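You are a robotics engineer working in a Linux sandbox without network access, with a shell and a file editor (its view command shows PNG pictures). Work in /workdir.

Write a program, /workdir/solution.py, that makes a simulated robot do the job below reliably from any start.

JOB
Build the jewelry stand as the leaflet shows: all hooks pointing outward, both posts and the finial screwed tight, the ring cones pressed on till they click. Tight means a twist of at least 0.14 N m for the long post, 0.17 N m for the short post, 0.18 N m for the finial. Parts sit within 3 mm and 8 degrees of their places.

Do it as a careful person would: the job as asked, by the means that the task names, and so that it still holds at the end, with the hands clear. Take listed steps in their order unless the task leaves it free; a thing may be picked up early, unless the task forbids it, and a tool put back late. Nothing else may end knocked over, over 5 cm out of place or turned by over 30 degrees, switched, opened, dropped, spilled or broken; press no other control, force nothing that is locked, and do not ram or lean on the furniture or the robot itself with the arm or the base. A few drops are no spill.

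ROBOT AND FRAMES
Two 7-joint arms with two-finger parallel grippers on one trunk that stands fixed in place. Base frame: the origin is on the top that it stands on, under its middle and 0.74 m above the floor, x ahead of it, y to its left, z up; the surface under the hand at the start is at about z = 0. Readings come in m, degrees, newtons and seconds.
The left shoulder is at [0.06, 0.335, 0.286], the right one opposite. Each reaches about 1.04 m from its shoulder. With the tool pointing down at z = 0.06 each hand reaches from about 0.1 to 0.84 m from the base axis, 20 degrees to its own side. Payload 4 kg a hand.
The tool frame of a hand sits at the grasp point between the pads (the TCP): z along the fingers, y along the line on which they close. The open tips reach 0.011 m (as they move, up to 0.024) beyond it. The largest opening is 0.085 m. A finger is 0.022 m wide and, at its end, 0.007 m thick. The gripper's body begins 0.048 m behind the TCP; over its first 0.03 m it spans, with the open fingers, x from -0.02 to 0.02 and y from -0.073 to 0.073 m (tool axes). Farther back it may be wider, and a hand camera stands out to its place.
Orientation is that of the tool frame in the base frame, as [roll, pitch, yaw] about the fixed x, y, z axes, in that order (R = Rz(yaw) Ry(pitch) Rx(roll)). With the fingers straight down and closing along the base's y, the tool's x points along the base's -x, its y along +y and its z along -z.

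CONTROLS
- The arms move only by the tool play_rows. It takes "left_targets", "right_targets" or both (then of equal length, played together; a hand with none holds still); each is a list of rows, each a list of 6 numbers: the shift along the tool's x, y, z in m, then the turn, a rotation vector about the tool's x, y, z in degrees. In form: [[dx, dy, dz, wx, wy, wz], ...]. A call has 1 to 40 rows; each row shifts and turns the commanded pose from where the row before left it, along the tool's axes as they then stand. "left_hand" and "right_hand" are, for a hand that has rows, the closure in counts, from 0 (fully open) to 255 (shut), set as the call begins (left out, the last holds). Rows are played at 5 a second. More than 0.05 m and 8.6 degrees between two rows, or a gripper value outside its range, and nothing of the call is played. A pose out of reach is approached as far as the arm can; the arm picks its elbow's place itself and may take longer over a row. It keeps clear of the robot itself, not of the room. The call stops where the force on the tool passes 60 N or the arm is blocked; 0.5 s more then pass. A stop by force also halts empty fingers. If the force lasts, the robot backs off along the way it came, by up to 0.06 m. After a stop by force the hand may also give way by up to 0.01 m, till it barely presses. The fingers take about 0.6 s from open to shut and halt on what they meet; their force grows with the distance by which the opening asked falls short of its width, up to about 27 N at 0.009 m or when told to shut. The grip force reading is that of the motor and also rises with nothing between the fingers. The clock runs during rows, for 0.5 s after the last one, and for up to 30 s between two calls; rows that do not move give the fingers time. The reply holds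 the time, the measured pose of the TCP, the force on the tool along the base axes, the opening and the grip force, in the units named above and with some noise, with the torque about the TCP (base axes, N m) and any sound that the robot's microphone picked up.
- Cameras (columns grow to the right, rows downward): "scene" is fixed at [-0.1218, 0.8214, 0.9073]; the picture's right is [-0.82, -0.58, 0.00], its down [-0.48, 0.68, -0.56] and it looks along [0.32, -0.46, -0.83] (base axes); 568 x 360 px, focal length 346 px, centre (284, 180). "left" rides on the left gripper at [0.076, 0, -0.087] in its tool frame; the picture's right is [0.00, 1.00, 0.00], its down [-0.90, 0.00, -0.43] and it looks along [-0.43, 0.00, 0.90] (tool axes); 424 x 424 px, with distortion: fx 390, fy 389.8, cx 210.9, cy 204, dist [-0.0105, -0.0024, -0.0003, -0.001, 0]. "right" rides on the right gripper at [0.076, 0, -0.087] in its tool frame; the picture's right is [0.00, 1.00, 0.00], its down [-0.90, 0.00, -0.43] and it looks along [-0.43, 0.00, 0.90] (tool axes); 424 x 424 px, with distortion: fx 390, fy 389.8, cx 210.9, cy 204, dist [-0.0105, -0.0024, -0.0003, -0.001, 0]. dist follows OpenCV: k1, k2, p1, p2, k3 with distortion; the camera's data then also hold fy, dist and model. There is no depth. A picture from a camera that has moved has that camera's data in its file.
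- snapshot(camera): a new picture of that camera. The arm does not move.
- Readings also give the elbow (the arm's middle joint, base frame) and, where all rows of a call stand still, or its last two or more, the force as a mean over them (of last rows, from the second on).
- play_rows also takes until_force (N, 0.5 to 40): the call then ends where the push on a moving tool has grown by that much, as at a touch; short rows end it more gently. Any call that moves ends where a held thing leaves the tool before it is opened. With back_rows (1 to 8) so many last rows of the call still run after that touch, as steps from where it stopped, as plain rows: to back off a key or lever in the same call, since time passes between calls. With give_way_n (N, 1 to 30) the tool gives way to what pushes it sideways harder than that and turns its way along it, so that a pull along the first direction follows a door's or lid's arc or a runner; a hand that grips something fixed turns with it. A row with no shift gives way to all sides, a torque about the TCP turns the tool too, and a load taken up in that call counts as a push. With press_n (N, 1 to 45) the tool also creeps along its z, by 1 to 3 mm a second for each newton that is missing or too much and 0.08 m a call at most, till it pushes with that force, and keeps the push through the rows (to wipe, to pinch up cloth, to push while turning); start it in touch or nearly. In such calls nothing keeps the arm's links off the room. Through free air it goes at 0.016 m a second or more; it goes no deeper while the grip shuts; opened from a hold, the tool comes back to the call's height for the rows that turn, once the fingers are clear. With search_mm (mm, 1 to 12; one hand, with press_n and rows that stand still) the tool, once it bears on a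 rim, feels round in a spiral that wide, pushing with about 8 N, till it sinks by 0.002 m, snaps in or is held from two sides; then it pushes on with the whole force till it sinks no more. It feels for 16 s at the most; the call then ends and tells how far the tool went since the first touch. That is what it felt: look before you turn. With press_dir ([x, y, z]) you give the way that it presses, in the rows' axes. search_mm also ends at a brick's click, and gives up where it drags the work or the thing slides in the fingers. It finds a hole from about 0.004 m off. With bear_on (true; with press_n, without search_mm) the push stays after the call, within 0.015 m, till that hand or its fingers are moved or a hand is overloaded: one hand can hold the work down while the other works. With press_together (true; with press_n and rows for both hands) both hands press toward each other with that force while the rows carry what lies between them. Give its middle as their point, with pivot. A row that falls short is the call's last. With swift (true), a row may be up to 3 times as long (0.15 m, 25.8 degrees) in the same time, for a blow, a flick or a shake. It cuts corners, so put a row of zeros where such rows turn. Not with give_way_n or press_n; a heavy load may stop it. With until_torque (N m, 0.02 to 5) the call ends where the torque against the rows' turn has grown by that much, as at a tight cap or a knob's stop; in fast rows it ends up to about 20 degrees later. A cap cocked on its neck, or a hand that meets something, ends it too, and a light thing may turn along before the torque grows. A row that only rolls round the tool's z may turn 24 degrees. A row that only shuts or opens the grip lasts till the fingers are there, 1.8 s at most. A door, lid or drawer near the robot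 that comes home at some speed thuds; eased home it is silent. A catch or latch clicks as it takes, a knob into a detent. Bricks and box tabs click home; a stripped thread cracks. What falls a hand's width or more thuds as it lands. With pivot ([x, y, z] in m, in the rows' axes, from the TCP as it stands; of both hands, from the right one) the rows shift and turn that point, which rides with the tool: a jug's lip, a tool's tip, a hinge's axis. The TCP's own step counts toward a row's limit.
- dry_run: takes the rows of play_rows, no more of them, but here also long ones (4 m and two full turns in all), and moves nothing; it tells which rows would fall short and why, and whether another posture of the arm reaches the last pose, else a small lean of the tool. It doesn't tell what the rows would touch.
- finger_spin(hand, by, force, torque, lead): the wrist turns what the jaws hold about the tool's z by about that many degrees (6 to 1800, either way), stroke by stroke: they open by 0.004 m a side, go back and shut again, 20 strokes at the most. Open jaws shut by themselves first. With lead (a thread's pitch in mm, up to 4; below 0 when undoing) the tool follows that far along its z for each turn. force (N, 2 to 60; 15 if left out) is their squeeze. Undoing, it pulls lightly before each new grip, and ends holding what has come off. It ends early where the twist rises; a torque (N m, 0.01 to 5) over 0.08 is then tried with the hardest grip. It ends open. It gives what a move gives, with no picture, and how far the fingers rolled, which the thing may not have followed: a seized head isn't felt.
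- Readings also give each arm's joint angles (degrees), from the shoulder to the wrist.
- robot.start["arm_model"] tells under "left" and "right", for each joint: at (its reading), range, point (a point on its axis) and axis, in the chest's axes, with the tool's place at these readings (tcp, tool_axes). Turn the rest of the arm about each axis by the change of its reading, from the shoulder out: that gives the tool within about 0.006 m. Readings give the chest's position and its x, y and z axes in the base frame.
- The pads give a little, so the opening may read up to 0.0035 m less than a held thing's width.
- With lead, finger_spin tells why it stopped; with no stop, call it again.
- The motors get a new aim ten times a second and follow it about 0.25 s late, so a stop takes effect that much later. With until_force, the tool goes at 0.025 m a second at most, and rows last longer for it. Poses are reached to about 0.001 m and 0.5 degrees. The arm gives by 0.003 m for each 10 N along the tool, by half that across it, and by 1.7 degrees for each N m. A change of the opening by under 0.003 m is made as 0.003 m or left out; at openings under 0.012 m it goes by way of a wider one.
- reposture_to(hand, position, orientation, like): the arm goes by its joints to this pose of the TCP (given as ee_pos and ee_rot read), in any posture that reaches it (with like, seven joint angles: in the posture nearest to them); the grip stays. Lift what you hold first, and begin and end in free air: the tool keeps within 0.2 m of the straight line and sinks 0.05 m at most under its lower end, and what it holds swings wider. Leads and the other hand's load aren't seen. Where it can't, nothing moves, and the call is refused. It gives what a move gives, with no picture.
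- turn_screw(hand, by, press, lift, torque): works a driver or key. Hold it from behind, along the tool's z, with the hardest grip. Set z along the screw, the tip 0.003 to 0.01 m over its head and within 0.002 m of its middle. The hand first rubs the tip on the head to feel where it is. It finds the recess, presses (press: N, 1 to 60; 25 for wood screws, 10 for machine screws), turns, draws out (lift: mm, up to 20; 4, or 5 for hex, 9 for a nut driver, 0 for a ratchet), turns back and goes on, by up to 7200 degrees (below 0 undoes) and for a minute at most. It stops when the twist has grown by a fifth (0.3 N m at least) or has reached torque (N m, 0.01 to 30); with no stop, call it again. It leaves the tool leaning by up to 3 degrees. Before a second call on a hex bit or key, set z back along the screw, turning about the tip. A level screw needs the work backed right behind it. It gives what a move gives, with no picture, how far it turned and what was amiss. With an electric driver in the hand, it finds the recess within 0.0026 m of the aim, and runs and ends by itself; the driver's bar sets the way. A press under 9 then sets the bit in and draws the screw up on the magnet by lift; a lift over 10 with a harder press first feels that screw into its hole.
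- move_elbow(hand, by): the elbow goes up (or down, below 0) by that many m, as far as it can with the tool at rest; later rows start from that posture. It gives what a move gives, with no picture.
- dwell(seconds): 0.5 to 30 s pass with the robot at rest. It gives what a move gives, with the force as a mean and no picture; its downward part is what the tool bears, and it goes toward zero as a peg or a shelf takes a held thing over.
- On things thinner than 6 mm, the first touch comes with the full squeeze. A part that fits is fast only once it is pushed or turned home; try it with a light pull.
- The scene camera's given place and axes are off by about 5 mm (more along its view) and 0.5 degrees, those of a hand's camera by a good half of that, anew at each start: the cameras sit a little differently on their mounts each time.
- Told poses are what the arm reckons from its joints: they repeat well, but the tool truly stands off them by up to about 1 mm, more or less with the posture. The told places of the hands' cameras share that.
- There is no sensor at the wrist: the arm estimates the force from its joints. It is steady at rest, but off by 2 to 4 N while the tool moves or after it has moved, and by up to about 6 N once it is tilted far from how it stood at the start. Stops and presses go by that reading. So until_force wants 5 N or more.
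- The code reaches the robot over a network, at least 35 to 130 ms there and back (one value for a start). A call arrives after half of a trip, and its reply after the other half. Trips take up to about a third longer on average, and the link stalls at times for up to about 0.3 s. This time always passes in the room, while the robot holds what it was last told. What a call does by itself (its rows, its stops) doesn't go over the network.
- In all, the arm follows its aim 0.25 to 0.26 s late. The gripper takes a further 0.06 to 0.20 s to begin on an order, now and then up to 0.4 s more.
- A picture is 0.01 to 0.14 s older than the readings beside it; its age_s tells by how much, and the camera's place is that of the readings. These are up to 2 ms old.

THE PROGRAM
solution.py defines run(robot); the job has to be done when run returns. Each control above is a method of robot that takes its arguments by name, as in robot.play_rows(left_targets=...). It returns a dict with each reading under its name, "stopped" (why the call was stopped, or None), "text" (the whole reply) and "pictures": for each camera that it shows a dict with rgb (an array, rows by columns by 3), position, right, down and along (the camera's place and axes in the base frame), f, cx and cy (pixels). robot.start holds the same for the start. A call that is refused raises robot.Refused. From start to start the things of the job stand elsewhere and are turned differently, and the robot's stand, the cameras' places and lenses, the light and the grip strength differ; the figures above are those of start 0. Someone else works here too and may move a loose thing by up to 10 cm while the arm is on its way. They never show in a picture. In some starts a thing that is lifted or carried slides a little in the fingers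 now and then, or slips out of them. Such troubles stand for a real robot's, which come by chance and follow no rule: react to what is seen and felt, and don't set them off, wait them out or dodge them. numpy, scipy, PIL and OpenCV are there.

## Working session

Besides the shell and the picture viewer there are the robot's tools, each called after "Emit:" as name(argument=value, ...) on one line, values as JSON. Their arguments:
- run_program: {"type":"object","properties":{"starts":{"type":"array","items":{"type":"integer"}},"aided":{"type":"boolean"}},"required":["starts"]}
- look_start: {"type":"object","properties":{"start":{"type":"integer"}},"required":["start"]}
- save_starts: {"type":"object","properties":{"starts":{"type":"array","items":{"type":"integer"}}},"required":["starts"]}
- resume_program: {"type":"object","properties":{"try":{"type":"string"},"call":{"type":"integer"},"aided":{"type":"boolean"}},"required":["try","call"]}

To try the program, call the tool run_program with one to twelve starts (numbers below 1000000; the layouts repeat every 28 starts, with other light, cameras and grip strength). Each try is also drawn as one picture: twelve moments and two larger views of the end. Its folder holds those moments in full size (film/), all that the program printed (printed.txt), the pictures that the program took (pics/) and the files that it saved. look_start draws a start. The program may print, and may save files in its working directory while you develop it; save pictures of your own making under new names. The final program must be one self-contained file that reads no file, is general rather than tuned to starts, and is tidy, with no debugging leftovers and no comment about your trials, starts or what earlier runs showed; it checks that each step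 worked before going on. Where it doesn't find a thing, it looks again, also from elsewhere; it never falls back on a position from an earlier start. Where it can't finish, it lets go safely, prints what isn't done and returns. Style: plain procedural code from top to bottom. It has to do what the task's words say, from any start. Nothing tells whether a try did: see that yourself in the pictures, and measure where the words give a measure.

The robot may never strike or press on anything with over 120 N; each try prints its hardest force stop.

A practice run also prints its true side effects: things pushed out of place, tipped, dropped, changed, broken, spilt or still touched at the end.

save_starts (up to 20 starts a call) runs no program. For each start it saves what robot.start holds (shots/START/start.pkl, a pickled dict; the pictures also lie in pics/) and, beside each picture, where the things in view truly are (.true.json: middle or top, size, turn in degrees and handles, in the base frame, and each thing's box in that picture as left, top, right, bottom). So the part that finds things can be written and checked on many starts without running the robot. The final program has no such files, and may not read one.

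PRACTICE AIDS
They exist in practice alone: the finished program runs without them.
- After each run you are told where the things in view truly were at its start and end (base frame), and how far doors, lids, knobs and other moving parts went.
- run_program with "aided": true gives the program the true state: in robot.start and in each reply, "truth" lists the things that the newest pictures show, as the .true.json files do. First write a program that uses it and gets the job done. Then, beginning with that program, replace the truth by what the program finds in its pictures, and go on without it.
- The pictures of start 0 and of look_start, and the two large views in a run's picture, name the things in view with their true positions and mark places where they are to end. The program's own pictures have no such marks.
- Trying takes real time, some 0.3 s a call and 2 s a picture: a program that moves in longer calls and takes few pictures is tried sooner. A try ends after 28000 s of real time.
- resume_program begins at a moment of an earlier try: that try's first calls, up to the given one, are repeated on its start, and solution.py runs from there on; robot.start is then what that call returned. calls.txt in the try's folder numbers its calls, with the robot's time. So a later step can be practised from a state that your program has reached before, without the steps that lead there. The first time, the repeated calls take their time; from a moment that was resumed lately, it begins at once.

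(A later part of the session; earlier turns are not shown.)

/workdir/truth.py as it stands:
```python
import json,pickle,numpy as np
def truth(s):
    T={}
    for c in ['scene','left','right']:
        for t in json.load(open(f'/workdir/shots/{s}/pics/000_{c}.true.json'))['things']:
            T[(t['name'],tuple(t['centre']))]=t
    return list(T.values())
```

```bash
cd /workdir && cat src/c_pictures.py src/d_room.py
```

```text
# ---------------------------------------------------------------- pictures

def ramp(values, low, high):
    return np.clip((values - low) / (high - low), 0, 1).astype(np.float32)


def disc(radius):
    return cv2.getStructuringElement(cv2.MORPH_ELLIPSE, (2 * int(radius) + 1,) * 2)


def tidy(mask, radius):
    """A mask without its specks and thin streaks."""
    return cv2.morphologyEx(mask.astype(np.uint8), cv2.MORPH_OPEN, disc(max(1, radius)))


def table_tint(camera, tint, light):
    """The table's tint and brightness in this camera: those of the greenest large area seen lately."""
    smooth = cv2.blur(tint, (9, 9))
    green = -smooth.sum(2) / 2
    level = np.percentile(green[(light > 25) & (np.abs(smooth[..., 0] - smooth[..., 1]) < 0.2)], 92)
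    chosen = (np.abs(green - level) < 0.04) & (np.abs(smooth[..., 0] - smooth[..., 1]) < 0.2)
    if (level > 0.11 and chosen.mean() > 0.15) or camera not in state["table tint"]:
        middle = np.median(smooth[chosen], 0) if level > 0.11 else np.array([-0.2, -0.17])
        chosen = np.linalg.norm(smooth - middle, axis=2) < 0.06
        state["table tint"][camera] = (np.median(smooth[chosen], 0), np.median(light[chosen])) if chosen.any() else (middle, 100)
    return state["table tint"][camera]


def told_eye(picture):
    return make_pose(picture["position"], Rotation.from_matrix(np.array([picture["right"], picture["down"], picture["along"]]).T).as_matrix())


def make_view(camera, picture, width=None):
    """A straightened picture with its camera and, for each colour of the job, every pixel's share of it."""
    lens = np.array([[picture["f"], 0, picture["cx"]], [0, picture.get("fy", picture["f"]), picture["cy"]], [0, 0, 1]])
    rgb = cv2.undistort(np.array(picture["rgb"], np.uint8), lens, np.array(picture.get("dist", np.zeros(5)))).astype(np.float32)
    soft = cv2.GaussianBlur(rgb, (0, 0), 0.7) + 3
    tint = np.log(soft[..., [0, 2]] / soft[..., 1:2])
    middle, level = table_tint(camera, tint, soft[..., 1])
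    red, blue, light = tint[..., 0] - middle[0], tint[..., 1] - middle[1], soft[..., 1] / level
    view = {"camera": camera, "rgb": rgb, "lens": lens, "told": told_eye(picture), "width": width, "light": light,
            "table": ramp(np.hypot(red, blue), 0.14, 0.07),
            "brass": ramp(blue, -0.1, -0.4) * ramp(-blue - 0.8 * red, -0.06, 0.08),
            "wood": ramp(red, 0.22, 0.32) * ramp(blue, 0.0, -0.08) * ramp(-blue - 0.8 * red, 0.08, -0.04),
            "pink": ramp(red, 0.24, 0.4) * ramp(blue, -0.05, 0.05),
            "teal": ramp(red, -0.06, -0.22),
            "marble": ramp(red, 0.04, 0.14) * ramp(blue, -0.16, -0.04) * ramp(red, 0.42, 0.32),
            "finger": ramp(red, 0.04, 0.16) * ramp(blue, -0.3, -0.1) * ramp(light, 1.7, 1.3)}
    size = 0.001 * lens[0, 0] / view["told"][2, 3]
    pale = tidy(sum(view[colour] for colour in ("table", "wood", "brass", "pink", "teal")) < 0.5, 2 * size)
    view["pale"] = tidy(cv2.morphologyEx(tidy(pale, 6 * size), cv2.MORPH_CLOSE, disc(7 * size)), 22 * size)
    view["pale"] = cv2.dilate(view["pale"], disc(11 * size)) & pale | view["pale"]
    others = view["pale"] | tidy(view["wood"] > 0.5, 3 * size) | tidy(view["pink"] + view["teal"] > 0.5, 2 * size)
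    view["silver"] = ramp(np.hypot(np.maximum(red, 0), blue), 0.06, 0.17) * (1 - cv2.dilate(others, disc(3)))
    aim_view(view)
    return view


def aim_view(view):
    """Sets a view's camera from the calibration and marks the pixels that the fingers leave free."""
    camera = view["camera"]
    view["eye"] = view["told"] @ state["mount error"].get(camera, np.eye(4))
    view["free"] = np.ones(view["rgb"].shape[:2], np.uint8)
    if view["width"] is not None:
        view["tool"] = view["told"] @ inverse(state["mount"][camera])
        fingers = silhouette(view, placed(pads(view["width"]) + finger_links(view["width"]), view["tool"]))
        view["free"] = 1 - cv2.dilate(fingers, disc(3 if camera in state["mount error"] else 20))
    view["slab"] = silhouette(view, placed(SHAPE["slab"], state["slab"]["pose"]) if state["slab"] else [])
    view["metal"] = np.maximum(view["brass"], view["silver"] * (1 - cv2.dilate(view["slab"], disc(4))))


def project(view, points):
    local = (points - view["eye"][:3, 3]) @ view["eye"][:3, :3]
    return local[:, :2] / np.maximum(local[:, 2:], 0.01) * np.diag(view["lens"])[:2] + view["lens"][:2, 2]


def back_project(view, pixels, height):
    """Where the rays through some pixels meet a level plane."""
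    pixels = np.atleast_2d(pixels)
    rays = np.c_[(pixels - view["lens"][:2, 2]) / np.diag(view["lens"])[:2], np.ones(len(pixels))] @ view["eye"][:3, :3].T
    return view["eye"][:3, 3] + rays * (height - view["eye"][2, 3]) / np.minimum(rays[:, 2:], -0.01)


def paint(outlines, size):
    mask = np.zeros(size, np.uint8)
    for outline in outlines:
        cv2.fillConvexPoly(mask, cv2.convexHull(np.round(outline.clip(-9000, 9000) * 16).astype(np.int32)), 1, shift=4)
    return mask


def silhouette(view, solids):
    return paint([project(view, solid) for solid in solids], view["free"].shape)


def pick_pixels(image, pixels):
    """The values of an image at whole pixels, and zero outside it."""
    column, row = np.round(pixels).astype(int).T
    inside = (column >= 0) & (column < image.shape[1]) & (row >= 0) & (row < image.shape[0])
    return np.where(inside, image[row.clip(0, image.shape[0] - 1), column.clip(0, image.shape[1] - 1)], 0)


def sample(image, pixels):
    return cv2.remap(image, pixels.astype(np.float32), None, cv2.INTER_LINEAR, borderMode=cv2.BORDER_REPLICATE)


def contour(view, solids, free):
    """Points along the outline that some solids show in a view, with their pixels, outward normals and the share in sight."""
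    flats, points, normals = [project(view, solid) for solid in solids], [], []
    for solid, flat in zip(solids, flats):
        first = cv2.convexHull(flat.astype(np.float32), returnPoints=False).ravel()
        second = np.roll(first, -1)
        sides = flat[second] - flat[first]
        lengths = np.linalg.norm(sides, axis=1) + 1e-9
        ends = np.r_[0, np.cumsum(lengths)]
        along = np.linspace(0, ends[-1], int(np.clip(ends[-1] / 2, 4, 400)) + 2)[1:-1]
        side = np.searchsorted(ends, along) - 1
        part = ((along - ends[side]) / lengths[side])[:, None]
        points.append(solid[first[side]] * (1 - part) + solid[second[side]] * part)
        normals.append(sides[side, ::-1] * [1, -1] / lengths[side, None])
    points, normals = np.vstack(points), np.vstack(normals)
    pixels = project(view, points)
    covered = paint([2 * flat + 0.5 for flat in flats], 2 * np.array(free.shape))
    outer = sum(pick_pixels(covered, 2 * (pixels + step * normals) + 0.5) for step in (1.2, 3)) == 0
    seen = outer & (pick_pixels(free, pixels + 3 * normals) > 0) & (pick_pixels(free, pixels - 2 * normals) > 0)
    return points[seen], pixels[seen], normals[seen], seen.sum() / max(1, outer.sum())


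def find_edges(view, colour, pixels, normals, reach):
    """How far along each normal the colour ends, and whether it does end there."""
    steps = np.arange(-reach - 3, reach + 3.01, 0.5)
    shares = sample(view[colour], pixels[:, None] + steps[:, None] * normals[:, None])
    sums = np.cumsum(np.c_[np.zeros(len(shares)), shares], 1)
    at = np.arange(6, len(steps) - 6)
    drop = (sums[:, at] - sums[:, at - 4] - sums[:, at + 5] + sums[:, at + 1]) / 4
    best = np.argmax(drop * (1 - 0.3 * (steps[at] / reach) ** 2), 1)
    rough, fine = steps[at][best], np.arange(-2.5, 2.51, 0.5)
    colours = sample(view["rgb"], pixels[:, None] + (rough[:, None] + fine)[..., None] * normals[:, None])
    change = colours[:, :3].mean(1) - colours[:, -3:].mean(1)
    slopes = np.maximum(np.einsum("nsc,nc->ns", colours[:, :-2] - colours[:, 2:], change), 0) ** 2 + 1e-9
    return rough + (slopes * fine[1:-1]).sum(1) / slopes.sum(1), drop.max(1) > 0.22


def fit(sights, pose, play, frame=None, reaches=(8, 5, 3, 2)):
    """Moves a pose until the outlines of its solids lie on the edges in the pictures.

    A sight is a view, a colour, solids and a mask of the usable pixels. The play tells how far the pose may be off, in
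    millimetres along and degrees about the axes of the frame (by default level axes at the pose).
    Returns the pose, the share of the outline in sight that matches, and the share that is in sight."""
    frame = shift(*pose[:3, 3]) if frame is None else frame
    play = np.r_[np.array(play[:3]) / 1000, np.radians(play[3:])]
    local, twist = inverse(frame) @ pose, np.zeros(6)
    for reach in (*reaches, 0):
        pose = frame @ twist_pose(twist) @ local
        centre = frame[:3, 3] + frame[:3, :3] @ twist[:3]
        slopes, misses, total, shown = [np.zeros((0, 6))], [np.zeros(0)], 0, []
        for view, colour, solids, free in sights:
            points, pixels, normals, share = contour(view, placed(solids, pose), free)
            total += len(points)
            shown.append(share)
            if len(points):
                miss, found = find_edges(view, colour, pixels, normals, reach or 2)
                points, pixels, normals = points[found], pixels[found], normals[found]
                pull = np.array([((project(view, points + 1e-5 * axis) - pixels) * normals).sum(1) for axis in np.eye(3)]).T / 1e-5
                slopes.append(np.c_[pull @ frame[:3, :3], np.cross(points - centre, pull) @ frame[:3, :3]] * play)
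                misses.append(miss[found])
        slopes, misses, step = np.vstack(slopes), np.concatenate(misses), np.zeros(6)
        if not reach:
            return pose, (np.abs(misses) < 1.3).sum() / max(total, 8), max(shown)
        for _ in range(4):
            weights = 1 / (1 + ((misses - slopes @ step) / max(0.5, reach / 4)) ** 2)
            step = np.linalg.solve(slopes.T @ (slopes * weights[:, None]) + 2 * np.eye(6), slopes.T @ (weights * misses) - 2 * twist / play)
        twist = twist + step * play


# ---------------------------------------------------------------- the room: table edges, the leaflet and low clutter

def grid(step, *heights):
    return np.stack(np.meshgrid(np.arange(-0.4, 1.1, step), np.arange(-1.2, 1.2, step), heights), -1).reshape(-1, 3)


def column(start, end, radius):
    return np.c_[np.linspace(start, end, 24), np.full(24, radius)]


ROBOT_BODY = np.vstack([column((0, 0, 0), (0, 0, 0.08), 0.06), column((0.04, 0, 0.08), (-0.06, 0, 0.08), 0.04),
                        column((0, 0, 0.08), (-0.25, 0, 0.8), 0.04),
                        *[column(SHOULDER[hand] * [1, 1, 0], SHOULDER[hand], 0.05) for hand in HANDS]])
FINE_GRID = grid(0.004, 0.001)


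def bare_table(view):
    return tidy((view["table"] > 0.5) & view["free"], 4)


def widen_table(view):
    """Adds what a view shows of the table to its known outline. Past the outline there may be a wall, except behind the robot."""
    shown = back_project(view, np.argwhere(bare_table(view)[::3, ::3])[:, ::-1] * 3.0, 0)[:, :2]
    points = np.vstack([state["table"], shown[np.linalg.norm(shown, axis=1) < 1.5]])
    hull = ConvexHull(points)
    state["table"], state["edges"] = points[hull.vertices], hull.equations
    state["walls"] = hull.equations[hull.equations[:, 0] > -0.6]


def inside(points, edges):
    """How far some points lie inside the nearest of some edges."""
    return -(points[:, :2] @ edges[:, :2].T + edges[:, 2]).max(1)


def map_leaflet(views):
    """Places the leaflet, as an obstacle, on the large patch of the table that is always hidden by something pale."""
    cells, slab = grid(0.01, 0), state["slab"]["pose"]
    local = np.abs(apply(inverse(slab), cells))
    cells = cells[(inside(cells, state["edges"]) > 0.03) & (local[:, :2] > [0.17, 0.09]).any(1) & (local.max(1) < 0.55)]
    hidden, bare = np.zeros((2, len(cells)), bool)
    for view in views:
        hidden |= pick_pixels(view["free"] & view["pale"], project(view, cells)) > 0
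        bare |= pick_pixels(view["free"] & ~cv2.dilate(view["pale"], disc(1)), project(view, cells)) > 0
    cells = cells[hidden & ~bare & (cKDTree(ROBOT_BODY[:, :2]).query(cells[:, :2])[0] > 0.12)]
    crowd = cKDTree(cells).query_ball_point(cells, 0.12, return_length=True)
    if len(cells) == 0 or crowd.max() < 150:
        return
    core = cells[crowd > 0.8 * crowd.max()].mean(0)
    cells, options = cells[np.linalg.norm(cells - core, axis=1) < 0.28], []
    for yaw in heading(core - slab[:3, 3]) + np.arange(-50, 50):
        local = apply(turn("z", -yaw), cells)
        front = np.percentile(local[:, 0], 1.5)
        foot = local[local[:, 0] < front + 0.03, 1]
        options.append((len(foot), turn("z", yaw) @ shift(front, np.median(foot))))
    pose = max(options, key=lambda option: option[0])[1]
    pose = fit([(view, "marble", LEAFLET, view["free"]) for view in views], pose, (10, 10, 0.1, 0.1, 0.1, 3), reaches=(16, 10, 5))[0]
    state["leaflet"] = apply(pose, skin(LEAFLET, 0.012))


def map_clutter(view):
    """Notes where a view shows something low on the table that is not a known part, such as a rack."""
    known = silhouette(view, [solid for thing in state["things"] for solid in placed(SHAPE[thing["kind"]], thing["pose"])])
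    coloured = (sum(view[colour] for colour in ("wood", "metal", "pink", "teal")) > 0.5) & ~cv2.dilate(known, disc(5))
    stray = tidy(coloured, 2) | tidy(view["wood"] > 0.5, 3)
    near = np.flatnonzero(np.abs(FINE_GRID[:, :2] - view["eye"][:2, 3]).max(1) < 0.45)
    near = near[inside(FINE_GRID[near], state["edges"]) > 0.02]
    low, high = project(view, FINE_GRID[near]), project(view, FINE_GRID[near] + [0, 0, 0.013])
    usable = view["free"] & ~view["pale"] & (stray | ~known)
    shown = (pick_pixels(usable, low) > 0) & (pick_pixels(usable, high) > 0)
    state["clutter"][near[shown]] = (pick_pixels(stray, low) & pick_pixels(stray, high))[shown]


def obstacles(hand, without=None):
    """Everything that a hand has to keep clear of, as points with a radius."""
    elbow, wrist, tool = arm_chain(OTHER[hand], joints_of(OTHER[hand]))
    other_arm = [column(SHOULDER[OTHER[hand]], elbow, 0.07), column(elbow, wrist, 0.06), column(wrist, tool[:3, 3], 0.1)]
    clutter = FINE_GRID[state["clutter"]]
    groups = [(state["leaflet"], 0.006), (clutter + [0, 0, 0.007], 0.002), (clutter + [0, 0, 0.014], 0.002)]
    groups += [(apply(thing["pose"], SKIN[thing["kind"]]), 0.0005) for thing in state["things"]
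               if thing is not without and thing is not state["held"]]
    return np.vstack([ROBOT_BODY, *other_arm, *[np.c_[points, np.full(len(points), radius)] for points, radius in groups]])


def hand_shape(width, load=()):
    """The hand at an opening, with the solids that it holds: corners, boxes and the margins that they need."""
    solids = pads(width) + finger_links(width) + HAND_BODY + list(load)
    margins = np.array([0.0] * 2 + [0.001] * 4 + [0.004] * len(HAND_BODY) + [0.0] * len(load))
    low, high = np.array([solid.min(0) for solid in solids]), np.array([solid.max(0) for solid in solids])
    return {"corners": np.vstack(solids), "corner margins": np.repeat(margins, [len(solid) for solid in solids]),
            "low": low, "high": high, "margins": margins}


def clearance(tool, shape, points, links=()):
    """The room in metres, up to 0.03, that a hand and some points on its arm have at a pose."""
    corners = apply(tool, shape["corners"])
    room = min(0.03, 5 * (corners[:, 2] - shape["corner margins"] - 0.001).min(), inside(corners, state["walls"]).min())
    if room < -0.02:
        return room
    local = (points[:, :3] - tool[:3, 3]) @ tool[:3, :3]
    near = (np.abs(local[:, 0]) < 0.2) & (np.abs(local[:, 1]) < 0.18) & (local[:, 2] < 0.2)
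    local, radii = local[near], points[near, 3]
    for low, high, margin in zip(shape["low"], shape["high"], shape["margins"]):
        beyond = np.maximum(np.maximum(low - local, local - high), 0)
        room = min(room, (np.sqrt(np.einsum("ij,ij->i", beyond, beyond)) - radii).min(initial=1) - margin)
    high = points[points[:, 2] > 0.1]
    for link in links:
        room = min(room, (np.linalg.norm(high[:, :3] - link, axis=1) - high[:, 3]).min() - 0.05, inside(link[None], state["walls"])[0] - 0.05)
    return room


def posture_clearance(hand, joints, shape, points):
    elbow, wrist, tool = arm_chain(hand, joints)
    return clearance(tool, shape, points, (elbow, (elbow + wrist) / 2, (elbow + 3 * wrist) / 4))
```

```bash
cd /workdir && cat src/e_motion.py src/f_finding.py
```

```text
# ---------------------------------------------------------------- moving

class Trouble(Exception):
    """A step did not go as planned."""


def tool_pose(hand):
    reading = state["reading"]
    return make_pose(reading[hand + "_ee_pos"], Rotation.from_euler("xyz", reading[hand + "_ee_rot"], degrees=True).as_matrix())


def joints_of(hand):
    return np.array(state["reading"][hand + "_joint angles"]) * JOINT_SIGN[hand]


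def opening(hand):
    return state["reading"][hand + "_gripper_width"]


def call(control, **arguments):
    try:
        state["reading"] = getattr(state["robot"], control)(**arguments)
    except state["robot"].Refused as refusal:
        raise Trouble(f"{control} was refused: {refusal}") from refusal
    return state["reading"]


def play(hand, rows, width=None, **options):
    if width is not None:
        options[hand + "_hand"] = int(np.clip(round(255 * (1 - width / OPEN)), 0, 255))
    return call("play_rows", **{hand + "_targets": rows}, **options)


def set_jaws(hand, width):
    play(hand, [STILL], width)


def open_jaws(hand):
    if opening(hand) < OPEN - 0.002:
        set_jaws(hand, OPEN)


def move(hand, *poses, step=0.04, **options):
    """Moves the tool in straight lines through some poses."""
    start, rows = tool_pose(hand), []
    for goal in poses:
        distance, angle = gap(start, goal)
        count = int(np.ceil(max(distance / step, angle / 7, 1)))
        spin = Rotation.from_matrix(start[:3, :3].T @ goal[:3, :3]).as_rotvec() / count
        for i in range(count):
            axes = start[:3, :3] @ Rotation.from_rotvec(i * spin).as_matrix()
            rows.append([float(value) for value in (*(axes.T @ (goal[:3, 3] - start[:3, 3]) / count), *np.degrees(spin))])
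        start = goal
    for first in range(0, len(rows), 40):
        if play(hand, rows[first:first + 40], **options)["stopped"]:
            break
    return state["reading"]


def raised(pose, height):
    return shift(z=height) @ pose


def carried_shape(hand):
    held = state["held"]
    return hand_shape(opening(hand), placed(SHAPE[held["kind"]], held["grip"]) if held and held["hand"] == hand else ())


def effort(hand, joints):
    """How much it takes to get to a posture, in degrees of the joint that has farthest to go."""
    return np.abs(joints - joints_of(hand)).max() + 80 * (OTHER[hand] not in state["parked"])


def route(hand, goal):
    """Postures by which the arm gets to a goal posture without touching anything."""
    start, shape, points = joints_of(hand), carried_shape(hand), obstacles(hand)
    needed = min(0.02, *[posture_clearance(hand, joints, shape, points) - 0.003 for joints in (start, goal)])

    def higher(joints, height):
        options = postures(hand, raised(arm_chain(hand, joints)[2], height), room=2)
        return min(options, key=lambda option: np.abs(option - joints).max(), default=joints)

    def folded(joints, lean, bend):
        return np.array([joints[0], lean, 0, bend, 0, 170 - lean - bend, joints[6]])

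    ways = [[]] + [[higher((start + goal) / 2, height)] for height in (0.06, 0.14)]
    for height in (0.08, 0.16, 0.26):
        ways += [[higher(start, height)], [higher(goal, height)], [higher(start, height), higher(goal, height)]]
    for lean, bend in ((0, 85), (-20, 100)):
        middle = [folded(start, lean, bend), folded(goal, lean, bend)]
        ways += [middle[:1], middle[1:], middle, [higher(start, 0.12), *middle, higher(goal, 0.12)]]
    for way in ways:
        stops = [start, *way, goal]
        samples = [joints for a, b in zip(stops, stops[1:]) for joints in np.linspace(a, b, int(np.abs(b - a).max() / 4) + 3)[1:]]
        if all(posture_clearance(hand, joints, shape, points) >= needed for joints in samples):
            return stops[1:]
    raise Trouble(f"the {hand} arm finds no clear way")


def travel(hand, goal):
    """Takes the arm to a posture."""
    for joints in route(hand, goal):
        tool = arm_chain(hand, joints)[2]
        call("reposture_to", hand=hand, position=tool[:3, 3].tolist(), like=(joints * JOINT_SIGN[hand]).tolist(),
             orientation=Rotation.from_matrix(tool[:3, :3]).as_euler("xyz", degrees=True).tolist())
        distance, angle = gap(tool, tool_pose(hand))
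        if distance > 0.01 or angle > 3:
            raise Trouble(f"the {hand} arm did not arrive: {state['reading']['stopped']}")


def park(hand):
    """Folds an arm away to its own side."""
    if hand in state["parked"]:
        return
    side, shape, points = np.sign(SHOULDER[hand][1]), hand_shape(OPEN), obstacles(hand)
    options = [np.array([side * swing, -15, 0, 105, 0, 90, np.clip(joints_of(hand)[6], -90, 90)]) for swing in (90, 70, 110, 50, 130, 30, 10)]
    travel(hand, max(options, key=lambda joints: posture_clearance(hand, joints, shape, points)))
    state["parked"].add(hand)


def use(hand):
    park(OTHER[hand])
    state["parked"].discard(hand)


def look(hand):
    return make_view(hand, state["robot"].snapshot(camera=hand)["pictures"][hand], opening(hand))


# ---------------------------------------------------------------- finding things

def middle_of(thing):
    return apply(thing["pose"], SHAPE[thing["kind"]][0].mean(0) if thing["kind"] != "mirror" else [0, 0, 0.05])


def is_upright(pose):
    return pose[2, 2] > 0.97


def loose(*kinds):
    return [thing for thing in state["things"] if not thing["fitted"] and thing is not state["held"]
            and (not kinds or thing["kind"] in kinds)]


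def usable_pixels(view):
    """The pixels that can show a loose part: those that the fingers, what they hold and the stand leave free."""
    solids = [solid for thing in state["things"] if thing["fitted"] or thing is state["held"]
              for solid in placed(FITTINGS if thing["kind"] == "slab" else SHAPE[thing["kind"]], thing["pose"])]
    return view["free"] & ~cv2.dilate(silhouette(view, solids), disc(5))


def best_overlays(view, evidence, pixel, kinds, floor, scale):
    """Slides the outline of every resting pose over the evidence round a pixel, and gives the best few poses."""
    small = cv2.resize(evidence, None, fx=scale, fy=scale, interpolation=cv2.INTER_AREA)
    rows, columns = np.nonzero(small > 0.1)
    if not len(rows):
        return []
    spot, padded, overlays = back_project(view, pixel, floor + 0.01)[0], np.pad(small, 200), []
    for kind in kinds:
        for rest in RESTS[kind]:
            tries = []
            for yaw in [0] if kind in ROUND and is_upright(rest) else range(0, PERIOD[kind], 15 if PERIOD[kind] == 360 else 8):
                pose = shift(spot[0], spot[1], floor) @ turn("z", yaw) @ rest
                flats = [(project(view, solid) + 0.5) * scale - 0.5 for solid in placed(SHAPE[kind], pose)]
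                low, high = np.floor(np.vstack(flats).min(0)).astype(int), np.ceil(np.vstack(flats).max(0)).astype(int)
                size = np.minimum(high - low + 1, 200)
                corner = np.array([columns.min(), rows.min()]) - size * 2 // 3
                end = np.array([columns.max(), rows.max()]) + size * 2 // 3 + 2
                window = padded[corner[1] + 200:end[1] + 200, corner[0] + 200:end[0] + 200]
                template = paint([flat - low for flat in flats], size[::-1]).astype(np.float32)
                _, gain, _, at = cv2.minMaxLoc(cv2.matchTemplate(window, template, cv2.TM_CCORR))
                middle = middle_of({"kind": kind, "pose": pose})
                moved = back_project(view, project(view, middle[None]) + (corner + at - low) / scale, middle[2])[0]
                tries.append((gain, kind, shift(*(moved - middle)) @ pose))
            overlays += sorted(tries, key=lambda overlay: -overlay[0])[:2]
    return sorted(overlays, key=lambda overlay: -overlay[0])[:6]


def judge(view, kind, pose, free, evidence):
    """Fits a resting part to a view and tells how well it explains what is there."""
    sights = [(view, COLOUR[kind], SHAPE[kind], free)]
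    pose, match, shown = fit(sights, pose, (6, 6, 0.2, 0.2, 0.2, 10), reaches=(8, 5, 3, 2))
    mask = silhouette(view, placed(SHAPE[kind], pose))
    ring = cv2.dilate(mask, disc(8)) & ~mask & view["free"]
    ray = view["eye"][:3, 3] - pose[:3, 3]
    distance = np.linalg.norm(ray)
    end_on = kind in ROUND and kind != "dish" and abs(ray @ pose[:3, 2]) > 0.965 * distance
    if COLOUR[kind] == "metal":
        brass = (view["brass"] * mask).sum() / max(1, (view["metal"] * mask).sum())
        glare = (mask * (view["light"] > 1.9)).sum() > 0.2 * mask.sum()
        match *= 0.4 if (brass > 0.5 if kind == "short hook" else brass < 0.25 and not glare) else 1
    return {"kind": kind, "pose": pose, "fitted": False, "match": match, "shown": shown, "mask": mask,
            "gain": (evidence * mask).sum(), "green": ((view["table"] + view["wood"]) * ring).sum() / max(1, ring.sum()),
            "trust": match * shown / (0.3 + distance) / (1 + end_on)}


def search(view, colour, free):
    """The parts of one colour that a view shows lying about."""
    found = []
    left = (view[colour] > 0.4).astype(np.uint8) & free
    if colour != "marble":
        left &= cv2.dilate(bare_table(view), disc(30)) | view["slab"]
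    count, labels = cv2.connectedComponents(cv2.dilate(left, disc(3)))
    for label in range(1, count):
        blob = left & (labels == label)
        while blob.any():
            pixel = np.argwhere(blob).mean(0)[::-1]
            spot = back_project(view, pixel, 0.01)[0]
            distance = np.linalg.norm(spot - view["eye"][:3, 3])
            area = blob.sum() * (1000 * distance / view["lens"][0, 0]) ** 2
            kinds = [kind for kind in SHAPE if COLOUR[kind] == colour and area > LEAST_AREA[kind]]
            if not kinds or distance > 0.9 or inside(spot[None], state["edges"])[0] < 0:
                break
            on_slab = colour != "marble" and (np.abs(apply(inverse(state["slab"]["pose"]), spot)[:2]) < [0.145, 0.065]).all()
            evidence = (np.where(left & ~cv2.dilate(blob, disc(2)), 0.3, view[colour]) - 0.3).astype(np.float32) * free
            evidence = np.where(cv2.dilate(blob, disc(4)), evidence, np.minimum(evidence, 0))
            scale = min(1, distance / 0.45) / (5 if colour == "marble" else 1)
            overlays = best_overlays(view, evidence, pixel, kinds, SLAB_TOP * on_slab, scale)
            judged = [judge(view, kind, pose, free, evidence) for _, kind, pose in overlays]
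            best = max(judged, key=lambda thing: thing["gain"] * (0.3 + thing["match"]), default=None)
            if best is None or best["gain"] <= 0:
                break
            if best["match"] > 0.45 and best["shown"] > 0.45 and (on_slab or best["green"] > 0.3):
                found.append({key: best[key] for key in ("kind", "pose", "fitted", "match", "shown", "trust")})
            blob &= ~cv2.dilate(best["mask"], disc(3))
            free = free & ~best["mask"]
    return found


def find_slab(views):
    """The slab's pose; its fittings tell which way round it lies."""
    best = (0.45, None)
    for view in views:
        for thing in search(view, "marble", view["free"]):
            for yaw in (0, 180):
                sights = [(view, "marble", SHAPE["slab"], view["free"]), (view, "brass", FITTINGS, view["free"])]
                pose = fit(sights, thing["pose"] @ turn("z", yaw), (6, 6, 0.2, 0.2, 0.2, 5))[0]
                _, match, shown = fit(sights[1:], pose, (1, 1, 0.2, 0.2, 0.2, 0.5), reaches=(2,))
                best = max(best, (match * min(1, 0.4 + shown * thing["shown"]), pose), key=lambda option: option[0])
    return best[1]


def update_things(view):
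    """Brings the list of loose parts up to date with a view."""
    for thing in loose():
        pixels = project(view, apply(thing["pose"], SKIN[thing["kind"]]))
        empty = np.maximum(view["table"] + view["wood"], view["slab"] * (thing["kind"] != "short hook") * (1 - view[COLOUR[thing["kind"]]]))
        if pick_pixels(empty * view["free"], pixels).mean() > 0.7:
            forget(thing)
    free, found = usable_pixels(view), []
    for colour in ("teal", "pink", "metal"):
        found += search(view, colour, free)
        free = free & ~cv2.dilate(silhouette(view, [solid for thing in found for solid in placed(SHAPE[thing["kind"]], thing["pose"])]), disc(2))
    for new in found:
        old = [thing for thing in loose() if COLOUR[thing["kind"]] == COLOUR[new["kind"]]
               and np.linalg.norm(middle_of(thing)[:2] - middle_of(new)[:2]) < 0.013]
        if not old:
            state["things"].append(new)
        elif new["trust"] > 0.85 * old[0]["trust"]:
            old[0].update(new)
    map_clutter(view)


def forget(thing):
    state["things"] = [other for other in state["things"] if other is not thing]
```

```bash
cd /workdir && cat src/g_survey.py src/h_grasps.py src/DEV.py dv.py t4.py
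```

```text
# ---------------------------------------------------------------- surveying the table

def begin(robot):
    state.update({"robot": robot, "reading": robot.start, "table tint": {}, "mount": {}, "mount error": {}, "lens": {},
                  "things": [], "eyes": [], "slab": None, "held": None, "parked": set(), "leaflet": np.zeros((0, 3)),
                  "clutter": np.zeros(len(FINE_GRID), bool), "table": np.array([SHOULDER[hand][:2] for hand in HANDS])})
    views = [make_view("scene", robot.start["pictures"]["scene"])]
    for hand in HANDS:
        state["mount"][hand] = inverse(tool_pose(hand)) @ told_eye(robot.start["pictures"][hand])
        views.append(make_view(hand, robot.start["pictures"][hand], opening(hand)))
        state["lens"][hand] = views[-1]["lens"]
    for view in views:
        widen_table(view)
    return views


def expected_view(hand, tool):
    return {"eye": tool @ state["mount"][hand], "lens": state["lens"][hand]}


def well_shown(view, points):
    pixels = project(view, points) - view["lens"][:2, 2]
    return (np.abs(pixels).max(1) < 165) & ((pixels[:, 1] < 50) | (np.abs(pixels[:, 0]) < 100))


def lookouts(attempt):
    """High postures all round a shoulder, from which the camera sees the table near it and far from it."""
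    return [np.array([swing + 5 * attempt, lean + 6 * attempt, 0, bend - 6 * attempt, 0, 180 - lean - bend - tilt, 0])
            for swing in range(-135, 136, 15) for lean, bend, tilt in ((-28, 108, 12), (-22, 108, 36), (5, 78, 36))]


def sweep_table(earlier, attempt):
    """Takes pictures from above until they cover the table within reach; what was hidden gets a second picture."""
    cells, views = grid(0.02, 0), []
    reach = cKDTree([SHOULDER[hand][:2] for hand in HANDS]).query(cells[:, :2])[0]
    cells = cells[(reach < 0.8) & (cKDTree(ROBOT_BODY[:, :2]).query(cells[:, :2])[0] > 0.06)]
    need = np.ones(len(cells))
    for hand in HANDS:
        use(hand)
        open_jaws(hand)
        options, shape = lookouts(attempt), hand_shape(OPEN)
        while True:
            wanted = need * (inside(cells, state["edges"]) > 0.03) * (cells[:, 1] > -0.03 if hand == "left" else 1)
            points = obstacles(hand)
            gains = [wanted[well_shown(expected_view(hand, arm_chain(hand, joints)[2]), cells)].sum()
                     * (posture_clearance(hand, joints, shape, points) > 0.02) for joints in options]
            if max(gains) < 30:
                break
            best = options.pop(np.argmax([gain / (150 + effort(hand, joints)) for gain, joints in zip(gains, options)]))
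            try:
                travel(hand, best)
            except Trouble:
                continue
            views.append(look(hand))
            widen_table(views[-1])
            hidden = (pick_pixels(views[-1]["pale"], project(views[-1], cells)) > 0) & (need == 1)
            need = np.where(well_shown(views[-1], cells), 0.5 * hidden, need)
        if hand not in state["mount error"]:
            calibrate(hand, earlier + views)
    return views


def look_at(spot, distance, hands=HANDS, row=-0.05):
    """Takes a picture of a spot from a side that has not been used lately. The row tells where in the picture it shall lie."""
    options = []
    for hand in hands:
        aim = apply(state["mount"][hand], [0, row * distance, distance])
        for yaw in range(0, 360, 20):
            for lean in (0, 12, -12, 24, -30):
                tool = shift(*spot) @ turn("z", yaw) @ turn("y", 180 + lean) @ shift(*-aim)
                eye = apply(tool, state["mount"][hand][:3, 3])
                stale = sum(np.linalg.norm(eye - earlier) < 0.4 * distance for earlier in state["eyes"][-6:])
                options += [(effort(hand, joints) + 4 * abs(lean - 40 * max(row, 0)) + 300 * stale, hand, joints, eye) for joints in postures(hand, tool)]
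    points, shape = {hand: obstacles(hand) for hand in hands}, hand_shape(OPEN)
    for _, hand, joints, eye in sorted(options, key=lambda option: option[0]):
        high = points[hand][points[hand][:, 2] > spot[2] + 0.06]
        blocked = (cKDTree(np.linspace(spot, eye, 20)).query(high[:, :3])[0] < high[:, 3] + 0.015).any()
        if not blocked and posture_clearance(hand, joints, shape, points[hand]) > 0.02:
            use(hand)
            travel(hand, joints)
            open_jaws(hand)
            state["eyes"].append(eye)
            return look(hand)
    raise Trouble("there is no place to look from")


def calibrate(hand, views):
    """Finds out how a camera truly sits, from the outline of its own fingers against bare table."""
    cells = grid(0.02, 0)
    bare = sum(pick_pixels(bare_table(view), project(view, cells)) for view in views) > 0
    reach = np.linalg.norm(cells[:, :2] - SHOULDER[hand][:2], axis=1)
    room = cKDTree(cells[~bare]).query(cells)[0] - np.maximum(reach - 0.55, 0)
    for _ in range(3):
        spot = cells[np.argmax(room)]
        room[np.linalg.norm(cells - spot, axis=1) < 0.1] = -1
        sights, view = [], look_at(spot, 0.42, [hand], row=0.3)
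        for width in (0.05, 0.015, None):
            view["eye"] = state["mount"][hand]
            background = cv2.dilate(bare_table(view), disc(40))
            sights.append((view, "finger", pads(view["width"]), background & ~silhouette(view, finger_links(view["width"]))))
            if width:
                set_jaws(hand, width)
                view = look(hand)
        set_jaws(hand, OPEN)
        tool, match, _ = fit(sights, np.eye(4), (4, 4, 4, 0.2, 0.2, 0.2), state["mount"][hand], (20, 14, 8, 4, 3, 2))
        if match > 0.8:
            break
    state["mount error"][hand] = inverse(state["mount"][hand]) @ inverse(tool) @ state["mount"][hand]
    return match


def survey(views):
    """Finds the slab, the leaflet and the parts."""
    for attempt in range(3):
        views += sweep_table(views, attempt)
        for view in views:
            aim_view(view)
        pose = find_slab(views)
        if pose is not None:
            break
    else:
        raise Trouble("the slab is nowhere to be seen")
    state["slab"] = {"kind": "slab", "pose": pose, "fitted": True}
    state["things"].append(state["slab"])
    map_leaflet(views)
    for view in views:
        aim_view(view)
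        update_things(view)
    check_doubtful_things()


def check_doubtful_things():
    """Takes a second look at parts that were poorly seen or of which there seem to be too many."""
    for _ in range(8):
        surplus = [kind for kind in SHAPE if sum(thing["kind"] == kind for thing in state["things"]) > COUNT[kind]]
        doubtful = [thing for thing in loose() if thing.get("looks", 0) < 2 and (thing["trust"] < 0.6 or thing["kind"] in surplus)]
        if not doubtful:
            break
        thing = min(doubtful, key=lambda other: other["trust"])
        thing["looks"] = thing.get("looks", 0) + 1
        trust = thing["trust"]
        update_things(look_at(middle_of(thing), 0.36))
        if thing["trust"] == trust and thing["kind"] in surplus and trust < 0.6:
            forget(thing)


# ---------------------------------------------------------------- grasps and plans

def grasps_at(tip, back, closing, width, fits, cost=0):
    """Both ways to take a part with the finger tips' middle at a point (in mm) and the hand lying back along a direction."""
    width, back = width / 1000, np.array(back, float)
    tools = [make_pose(np.array(tip) / 1000 + tip_reach(width) * back, np.array([np.cross(y, -back), y, -back]).T)
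             for y in (np.array(closing, float), -np.array(closing, float))]
    return [{"tool": tool, "width": width, "fits": fits, "cost": cost} for tool in tools]


def sin_cos(degrees):
    return np.sin(np.radians(degrees)), np.cos(np.radians(degrees))


def pad_dip(lean):
    """How far, in mm, a leaning pad's corner lies below the middle of its tip."""
    sin, cos = sin_cos(abs(lean))
    return 5.75 * sin + 5.3 * (1 - cos)


def grasps_from_above(height, width, yaws=(0,)):
    found = []
    for lean in (0, 15, -15, 30, -30):
        sin, cos = sin_cos(lean)
        for yaw in yaws:
            axes = turn("z", yaw)[:3, :3]
            found += grasps_at(axes @ [6 * sin, 0, height + pad_dip(lean)], axes @ [-sin, 0, cos], axes[:, 1], width, True, 4 * abs(lean))
    return found


def round_grasps(radius, height, tilt=90):
    """Straight from the top for fitting; aslant to stand the part up or to shift it."""
    found = grasps_at((0, 0, max(2.8, height - 2)), (0, 0, 1), (0, 1, 0), 2 * radius, True)
    for slant in (20, 38, 45, 52, 70, 90, 110):
        sin, cos = sin_cos(slant)
        tip = (min(6, radius - 2.5 - pad_dip(90 - slant) + (tilt - 90) / 10), 0, max(height, pad_dip(slant) + 2.5))
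        found += grasps_at(tip, (-sin, 0, cos), (0, 1, 0), 2 * radius, False)
    return found


def hook_grasps():
    """A lying hook is taken aslant by its block, clear of its rod, so that a quarter turn stands it up in the hand."""
    found = []
    for side in (1, -1):
        for slant in (45, 52, 38, 0, 20, -20):
            sin, cos = sin_cos(slant)
            found += grasps_at((0, side * 2.8 * cos, 9.6 + 2.8 * sin), (0, side * cos, sin), (1, 0, 0), 14, slant > 30, 2 * abs(slant - 45) * (slant > 30))
        for lean in (0, 25, -25):
            sin, cos = sin_cos(lean)
            found += grasps_at((0, side * (pad_dip(lean) - 4), 3.25), (sin, side * cos, 0), (0, 0, 1), 29.5, False, 30)
    for lean in (0, 20, -20):
        sin, cos = sin_cos(lean)
        found += grasps_at((0, 0, 5 + pad_dip(lean)), (sin, 0, cos), (0, 1, 0), 14, True, abs(lean))
    return found


GRASPS = {
    "mirror": grasps_from_above(54, 8),
    "dish": grasps_from_above(10, 54.6),
    "cone": round_grasps(12, 0, 101),
    "long post": round_grasps(12.2, 48),
    "short post": round_grasps(12.2, 20),
    "finial": round_grasps(13.3, 0),
    "six-way hub": grasps_from_above(11, 26, (0, 30, 60, 90, 120, 150)),
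    "four-way hub": grasps_from_above(11, 26, (0, 45, 90, 135)),
    "long hook": hook_grasps(),
    "short hook": hook_grasps(),
}
GAPE = 0.012
HOVER = 0.06


def alike(kind, pose, step=20):
    """The poses that a part cannot be told from."""
    if kind in ROUND and is_upright(pose):
        return [pose @ turn("z", yaw) for yaw in range(0, 360, step)]
    return [pose]


def access(hand, grasp, pose, points):
    """The posture from which a hand comes straight down on a grasp, the room that it has there and the cost; or None."""
    tool = pose @ grasp["tool"]
    if tool[2, 2] > -0.42 or abs(tool[2, 1]) > 0.3:
        return None
    above = postures(hand, raised(tool, HOVER))
    down = [joints for joints in postures(hand, tool) if above and np.abs(joints - above[0]).max() < 40]
    if not down:
        return None
    if "shape" not in grasp:
        grasp["shape"] = hand_shape(grasp["width"] + GAPE)
    room = posture_clearance(hand, down[0], grasp["shape"], points)
    if room < state["least room"] or posture_clearance(hand, above[0], hand_shape(OPEN), points) < 0.003:
        return None
    span = np.linalg.norm(arm_chain(hand, down[0])[1] - SHOULDER[hand])
    awkward = 5 * max(0, 25 - abs(down[0][5])) + 2 * max(0, abs(down[0][4]) - 90) + 3000 * max(0, span - 0.67, 0.3 - span)
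    return {"hand": hand, "grasp": grasp, "pose": pose, "joints": above[0], "cost": awkward + 20000 * max(0, 0.008 - room)}


def free_spots(thing):
    """Roomy places on the table, near the part or near the slab, where a part can be put down for a new grip."""
    cells, points = grid(0.02, 0), obstacles("left", thing)
    cells = cells[inside(cells, state["edges"]) > 0.09]
    room = cKDTree(points[points[:, 2] < 0.15, :2]).query(cells[:, :2])[0]
    detour = np.linalg.norm(cells - middle_of(thing), axis=1) + np.linalg.norm(cells - state["slab"]["pose"][:3, 3], axis=1)
    merit = np.where(room > (0.075 if "hub" in thing["kind"] or "long" in thing["kind"] else 0.05), np.minimum(room, 0.09) - 0.1 * detour, -9)
    spots = []
    while merit.max() > -9 and len(spots) < 16:
        spots.append(cells[np.argmax(merit)])
        merit[np.linalg.norm(cells - spots[-1], axis=1) < 0.1] = -9
    return spots


def plan(thing, goals):
    """The next pick and place on the way to one of the goal poses, with as few changes of grip as possible; or None."""
    kind, points = thing["kind"], {hand: obstacles(hand, thing) for hand in HANDS}
    holds = [(hand, grasp) for hand in HANDS for grasp in GRASPS[kind]]

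    def accesses(poses, chosen):
        return [way for pose in poses for hand, grasp in chosen for way in [access(hand, grasp, pose, points[hand])] if way]

    def same_hold(a, b):
        return a["hand"] == b["hand"] and a["grasp"] is b["grasp"]

    picks = accesses(alike(kind, thing["pose"]), holds)
    places = accesses([pose for goal in goals for pose in alike(kind, goal)], [hold for hold in holds if hold[1]["fits"]])
    rests = [rest for rest in RESTS[kind] if is_upright(rest) or not is_upright(thing["pose"])][:2]
    for regrips in range(3):
        pairs = [(pick, place) for pick in picks for place in places if same_hold(pick, place)]
        if pairs:
            costs = [effort(pick["hand"], pick["joints"]) + np.abs(pick["joints"] - place["joints"]).max()
                     + pick["cost"] + place["cost"] + pick["grasp"]["cost"] for pick, place in pairs]
            pick, place = pairs[np.argmin(costs)]
            return {"thing": thing, "pick": pick, "place": place, "final": regrips == 0, "cost": min(costs) + 600 * regrips}
        if not picks or not places:
            return None
        onward = [hold for hold in holds if any(hold[0] == place["hand"] and hold[1] is place["grasp"] for place in places)]
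        offered = [hold for hold in holds if any(hold[0] == pick["hand"] and hold[1] is pick["grasp"] for pick in picks)]
        places, useful = [], 0
        for spot in free_spots(thing):
            for rest in rests:
                upright = kind in ROUND and is_upright(rest)
                for yaw in [0] if upright else range(0, min(360, 2 * PERIOD[kind]), 30):
                    poses = alike(kind, shift(*spot) @ turn("z", yaw) @ rest, 30)
                    further = min([way["cost"] for way in accesses(poses, onward)], default=None)
                    if further is not None:
                        ways = [way | {"cost": way["cost"] + further} for way in accesses(poses, holds if regrips == 0 else offered)]
                        useful += sum(way["cost"] < 60 and any(same_hold(way, pick) for pick in picks) for way in ways)
                        places += ways
            if useful > 12 or len(places) > 400:
                break
    return None


# ======== development only
import pickle, time, traceback
LOG = open("log.txt", "w")
def log(*a):
    with np.printoptions(precision=4, suppress=True, linewidth=200):
        print("%7.1f" % state["reading"]["time"], *a, file=LOG, flush=True)
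_call, _look = call, look
NCALL = [0]
def call(control, **arguments):
    NCALL[0] += 1
    try:
        r = _call(control, **arguments)
    except Trouble as e:
        log("  REFUSED", control, e)
        raise
    h = arguments.get("hand") or ("left" if "left_targets" in arguments else "right")
    o = {k: v for k, v in arguments.items() if not k.endswith("targets") and k not in ("position", "orientation", "like", "hand")}
    extra = [l for l in r["text"].split("\n") if l and not l.startswith(("time", "left_", "right_", "chest"))]
    dq = np.abs(np.array(r[h + "_joint angles"]) - arguments["like"]).max().round() if "like" in arguments else ""
    log("  #%d" % NCALL[0], control, h, o, r[h + "_ee_pos"], "F", r[h + "_ft_force"], "T", r[h + "_ft_torque"], "w", r[h + "_gripper_width"], dq, extra or "")
    return r
NPIC = [0]
def look(hand):
    NCALL[0] += 1
    r = state["robot"].snapshot(camera=hand)
    p = r["pictures"][hand]
    NPIC[0] += 1
    state["truth"] = r.get("truth")
    log("  #%d" % NCALL[0], "picture", NPIC[0], hand)
    pickle.dump({"hand": hand, "picture": p, "width": opening(hand), "truth": r.get("truth"),
                 "state": {k: state[k] for k in ("table tint", "mount", "mount error", "things", "held")}}, open("v%03d.pkl" % NPIC[0], "wb"))
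    return make_view(hand, p, opening(hand)) | {"n": NPIC[0]}
def save_state(name):
    pickle.dump({k: v for k, v in state.items() if k != "robot"}, open(name + ".pkl", "wb"))
import pickle,glob,time,sys,json,os
for f in sorted(glob.glob('/workdir/src/[a-z]_*.py')): exec(compile(open(f).read(),f,'exec'))
from mont import mont
from truth import truth
np.set_printoptions(precision=4,suppress=True,linewidth=170)
def rpose(g,h): return make_pose(g[h+'_ee_pos'],Rotation.from_euler('xyz',g[h+'_ee_rot'],degrees=True).as_matrix())
def fresh():
    state.clear();state.update({'slab':None,'held':None,'table tint':{},'mount':{},'mount error':{}})
def told(p): return make_pose(p['position'],Rotation.from_matrix(np.array([p['right'],p['down'],p['along']]).T).as_matrix())
def old(path):
    r=pickle.load(open(path,'rb'));h=list(r['pictures'])[0];p=r['pictures'][h];g=r['reading']
    state['mount'].setdefault(h,inverse(rpose(g,h))@told(p))
    v=make_view(h,p,g[h+'_gripper_width']);v['truth']=r.get('truth');return v
def bgr(v,z=1,g=.7): return cv2.resize((255*(v['rgb'][...,::-1]/255)**g).astype(np.uint8),None,fx=z,fy=z,interpolation=cv2.INTER_CUBIC)
def draw(im,v,solids,z=1,col=(0,0,255),free=None):
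    for p in ((contour(v,solids,v['free'] if free is None else free)[1]+.5)*z-.5).round().astype(int): cv2.circle(im,tuple(map(int,p)),0,col,1)
def classes(v):
    im=np.zeros(v['rgb'].shape,np.float32)
    for k,c in dict(table=(0,70,0),brass=(0,200,255),wood=(30,70,150),pink=(255,0,255),teal=(255,200,0),metal=(120,0,0),pale=(120,120,120)).items(): im+=v[k][...,None]*c
    return (im*(0.4+0.6*v['free'][...,None])).clip(0,255).astype(np.uint8)
fresh()
NAMES={'marble slab':'slab','earring dish':'dish','two-sided mirror':'mirror','ring cone':'cone'}
def loadv(run,n,cal=None,restore=False):
    d=pickle.load(open(f'{run}/v{n:03d}.pkl','rb'))
    if restore: state.update(d['state']);state['slab']=next((t for t in state['things'] if t['kind']=='slab'),None)
    v=make_view(d['hand'],d['picture'],d['width']);v['truth']=d['truth'];v['n']=n;return v
def alltruth(run):
    T={}
    for f in sorted(glob.glob(run+'/v*.pkl')):
        for t in (pickle.load(open(f,'rb'))['truth'] or {'things':[]}): T[(t['name'],tuple(t['centre']))]=t
    return list(T.values())
def show_things(v,things,z=1):
    im=bgr(v,z)
    for t in things:
        draw(im,v,placed(SHAPE[t['kind']],t['pose']),z)
        p=(project(v,middle_of(t)[None])[0]*z).astype(int)
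        if abs(p).max()<5000: cv2.putText(im,t['kind'].replace('long ','L').replace('short ','S')[:5]+' %.2f'%t.get('match',0),(int(p[0])+8,int(p[1])),0,0.35,(0,255,255),1)
    cv2.putText(im,str(v.get('n')),(3,14),0,0.5,(0,255,255),1)
    return im
exec(open('dv.py').read())
def setup(s):
    run=f'runs/008_start{s}';fresh();state.update(pickle.load(open(run+'/end.pkl','rb')))
    if os.path.exists(f'tmp/w{s}.pkl'): state.update(pickle.load(open(f'tmp/w{s}.pkl','rb')))
    else:
        state['slab']=None
        V=[loadv(run,n) for n in [n for n in pickle.load(open(run+'/survey.pkl','rb')) if n] or range(1,10)]
        state['slab']={'kind':'slab','pose':find_slab(V),'fitted':True};state['things']=[state['slab']];map_leaflet(V)
        for v in V: aim_view(v);update_things(v)
        pickle.dump(state,open(f'tmp/w{s}.pkl','wb'))
    for h in HANDS:
        state['reading'][h+'_joint angles']=np.array([np.sign(SHOULDER[h][1])*(90 if s!='13' or h=='left' else 130),-15,0,105,0,90,0])*JOINT_SIGN[h]
    state['parked']=set(HANDS);state['least room']=0.001
def goals_for(kind):
    S=state['slab']['pose']
    g={'mirror':[shift(-.1,.046,.018)@turn('z',a) for a in (0,180)],'dish':[shift(-.108,-.028,.018)],'cone':[shift(x/1000,y/1000,.018) for x,y in PEGS],
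     'long post':[shift(z=.018)],'six-way hub':[shift(z=.088)@turn('z',a) for a in range(0,360,60)],'long hook':[turn('z',a)@shift(.04,0,.101) for a in range(0,360,60)],
     'short post':[shift(z=.114)],'four-way hub':[shift(z=.154)@turn('z',a) for a in range(0,360,90)],'short hook':[turn('z',a)@shift(.04,0,.167) for a in range(0,360,90)],'finial':[shift(z=.18)]}[kind]
    return [S@x for x in g]
if __name__=='__main__':
  for s in sys.argv[1:]:
    setup(s);out=[];t0=time.time();tmax=0
    cnt={k:sum(t['kind']==k for t in state['things']) for k in SHAPE};print(s,{k:v for k,v in cnt.items() if v!=COUNT[k]})
    for kind in ['mirror','dish','cone','long post','six-way hub','long hook','short post','four-way hub','short hook','finial']:
        G=goals_for(kind);o='';todo=sorted(loose(kind),key=lambda t:-t['trust'])[:COUNT[kind]]
        while todo:
            t1=time.time();P=[p for p in [plan(t,G) for t in todo] if p];tmax=max(tmax,time.time()-t1)
            if not P: o+='X%d'%len(todo);break
            p=min(P,key=lambda p:p['cost']);t=p['thing'];t['pose']=p['place']['pose'];o+=p['pick']['hand'][0].upper() if p['final'] else p['pick']['hand'][0]
            if p['final']:
                t['fitted']=True;todo=[u for u in todo if u is not t]
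                if COUNT[kind]>1: G=[g for g in G if np.linalg.norm(g[:3,3]-t['pose'][:3,3])>0.005]
            if len(o)>16:break
        out.append(kind[:1]+kind.split()[-1][:4]+':'+o)
    print('  ',' '.join(out),'%.0fs max %.1f'%(time.time()-t0,tmax),flush=True)
```

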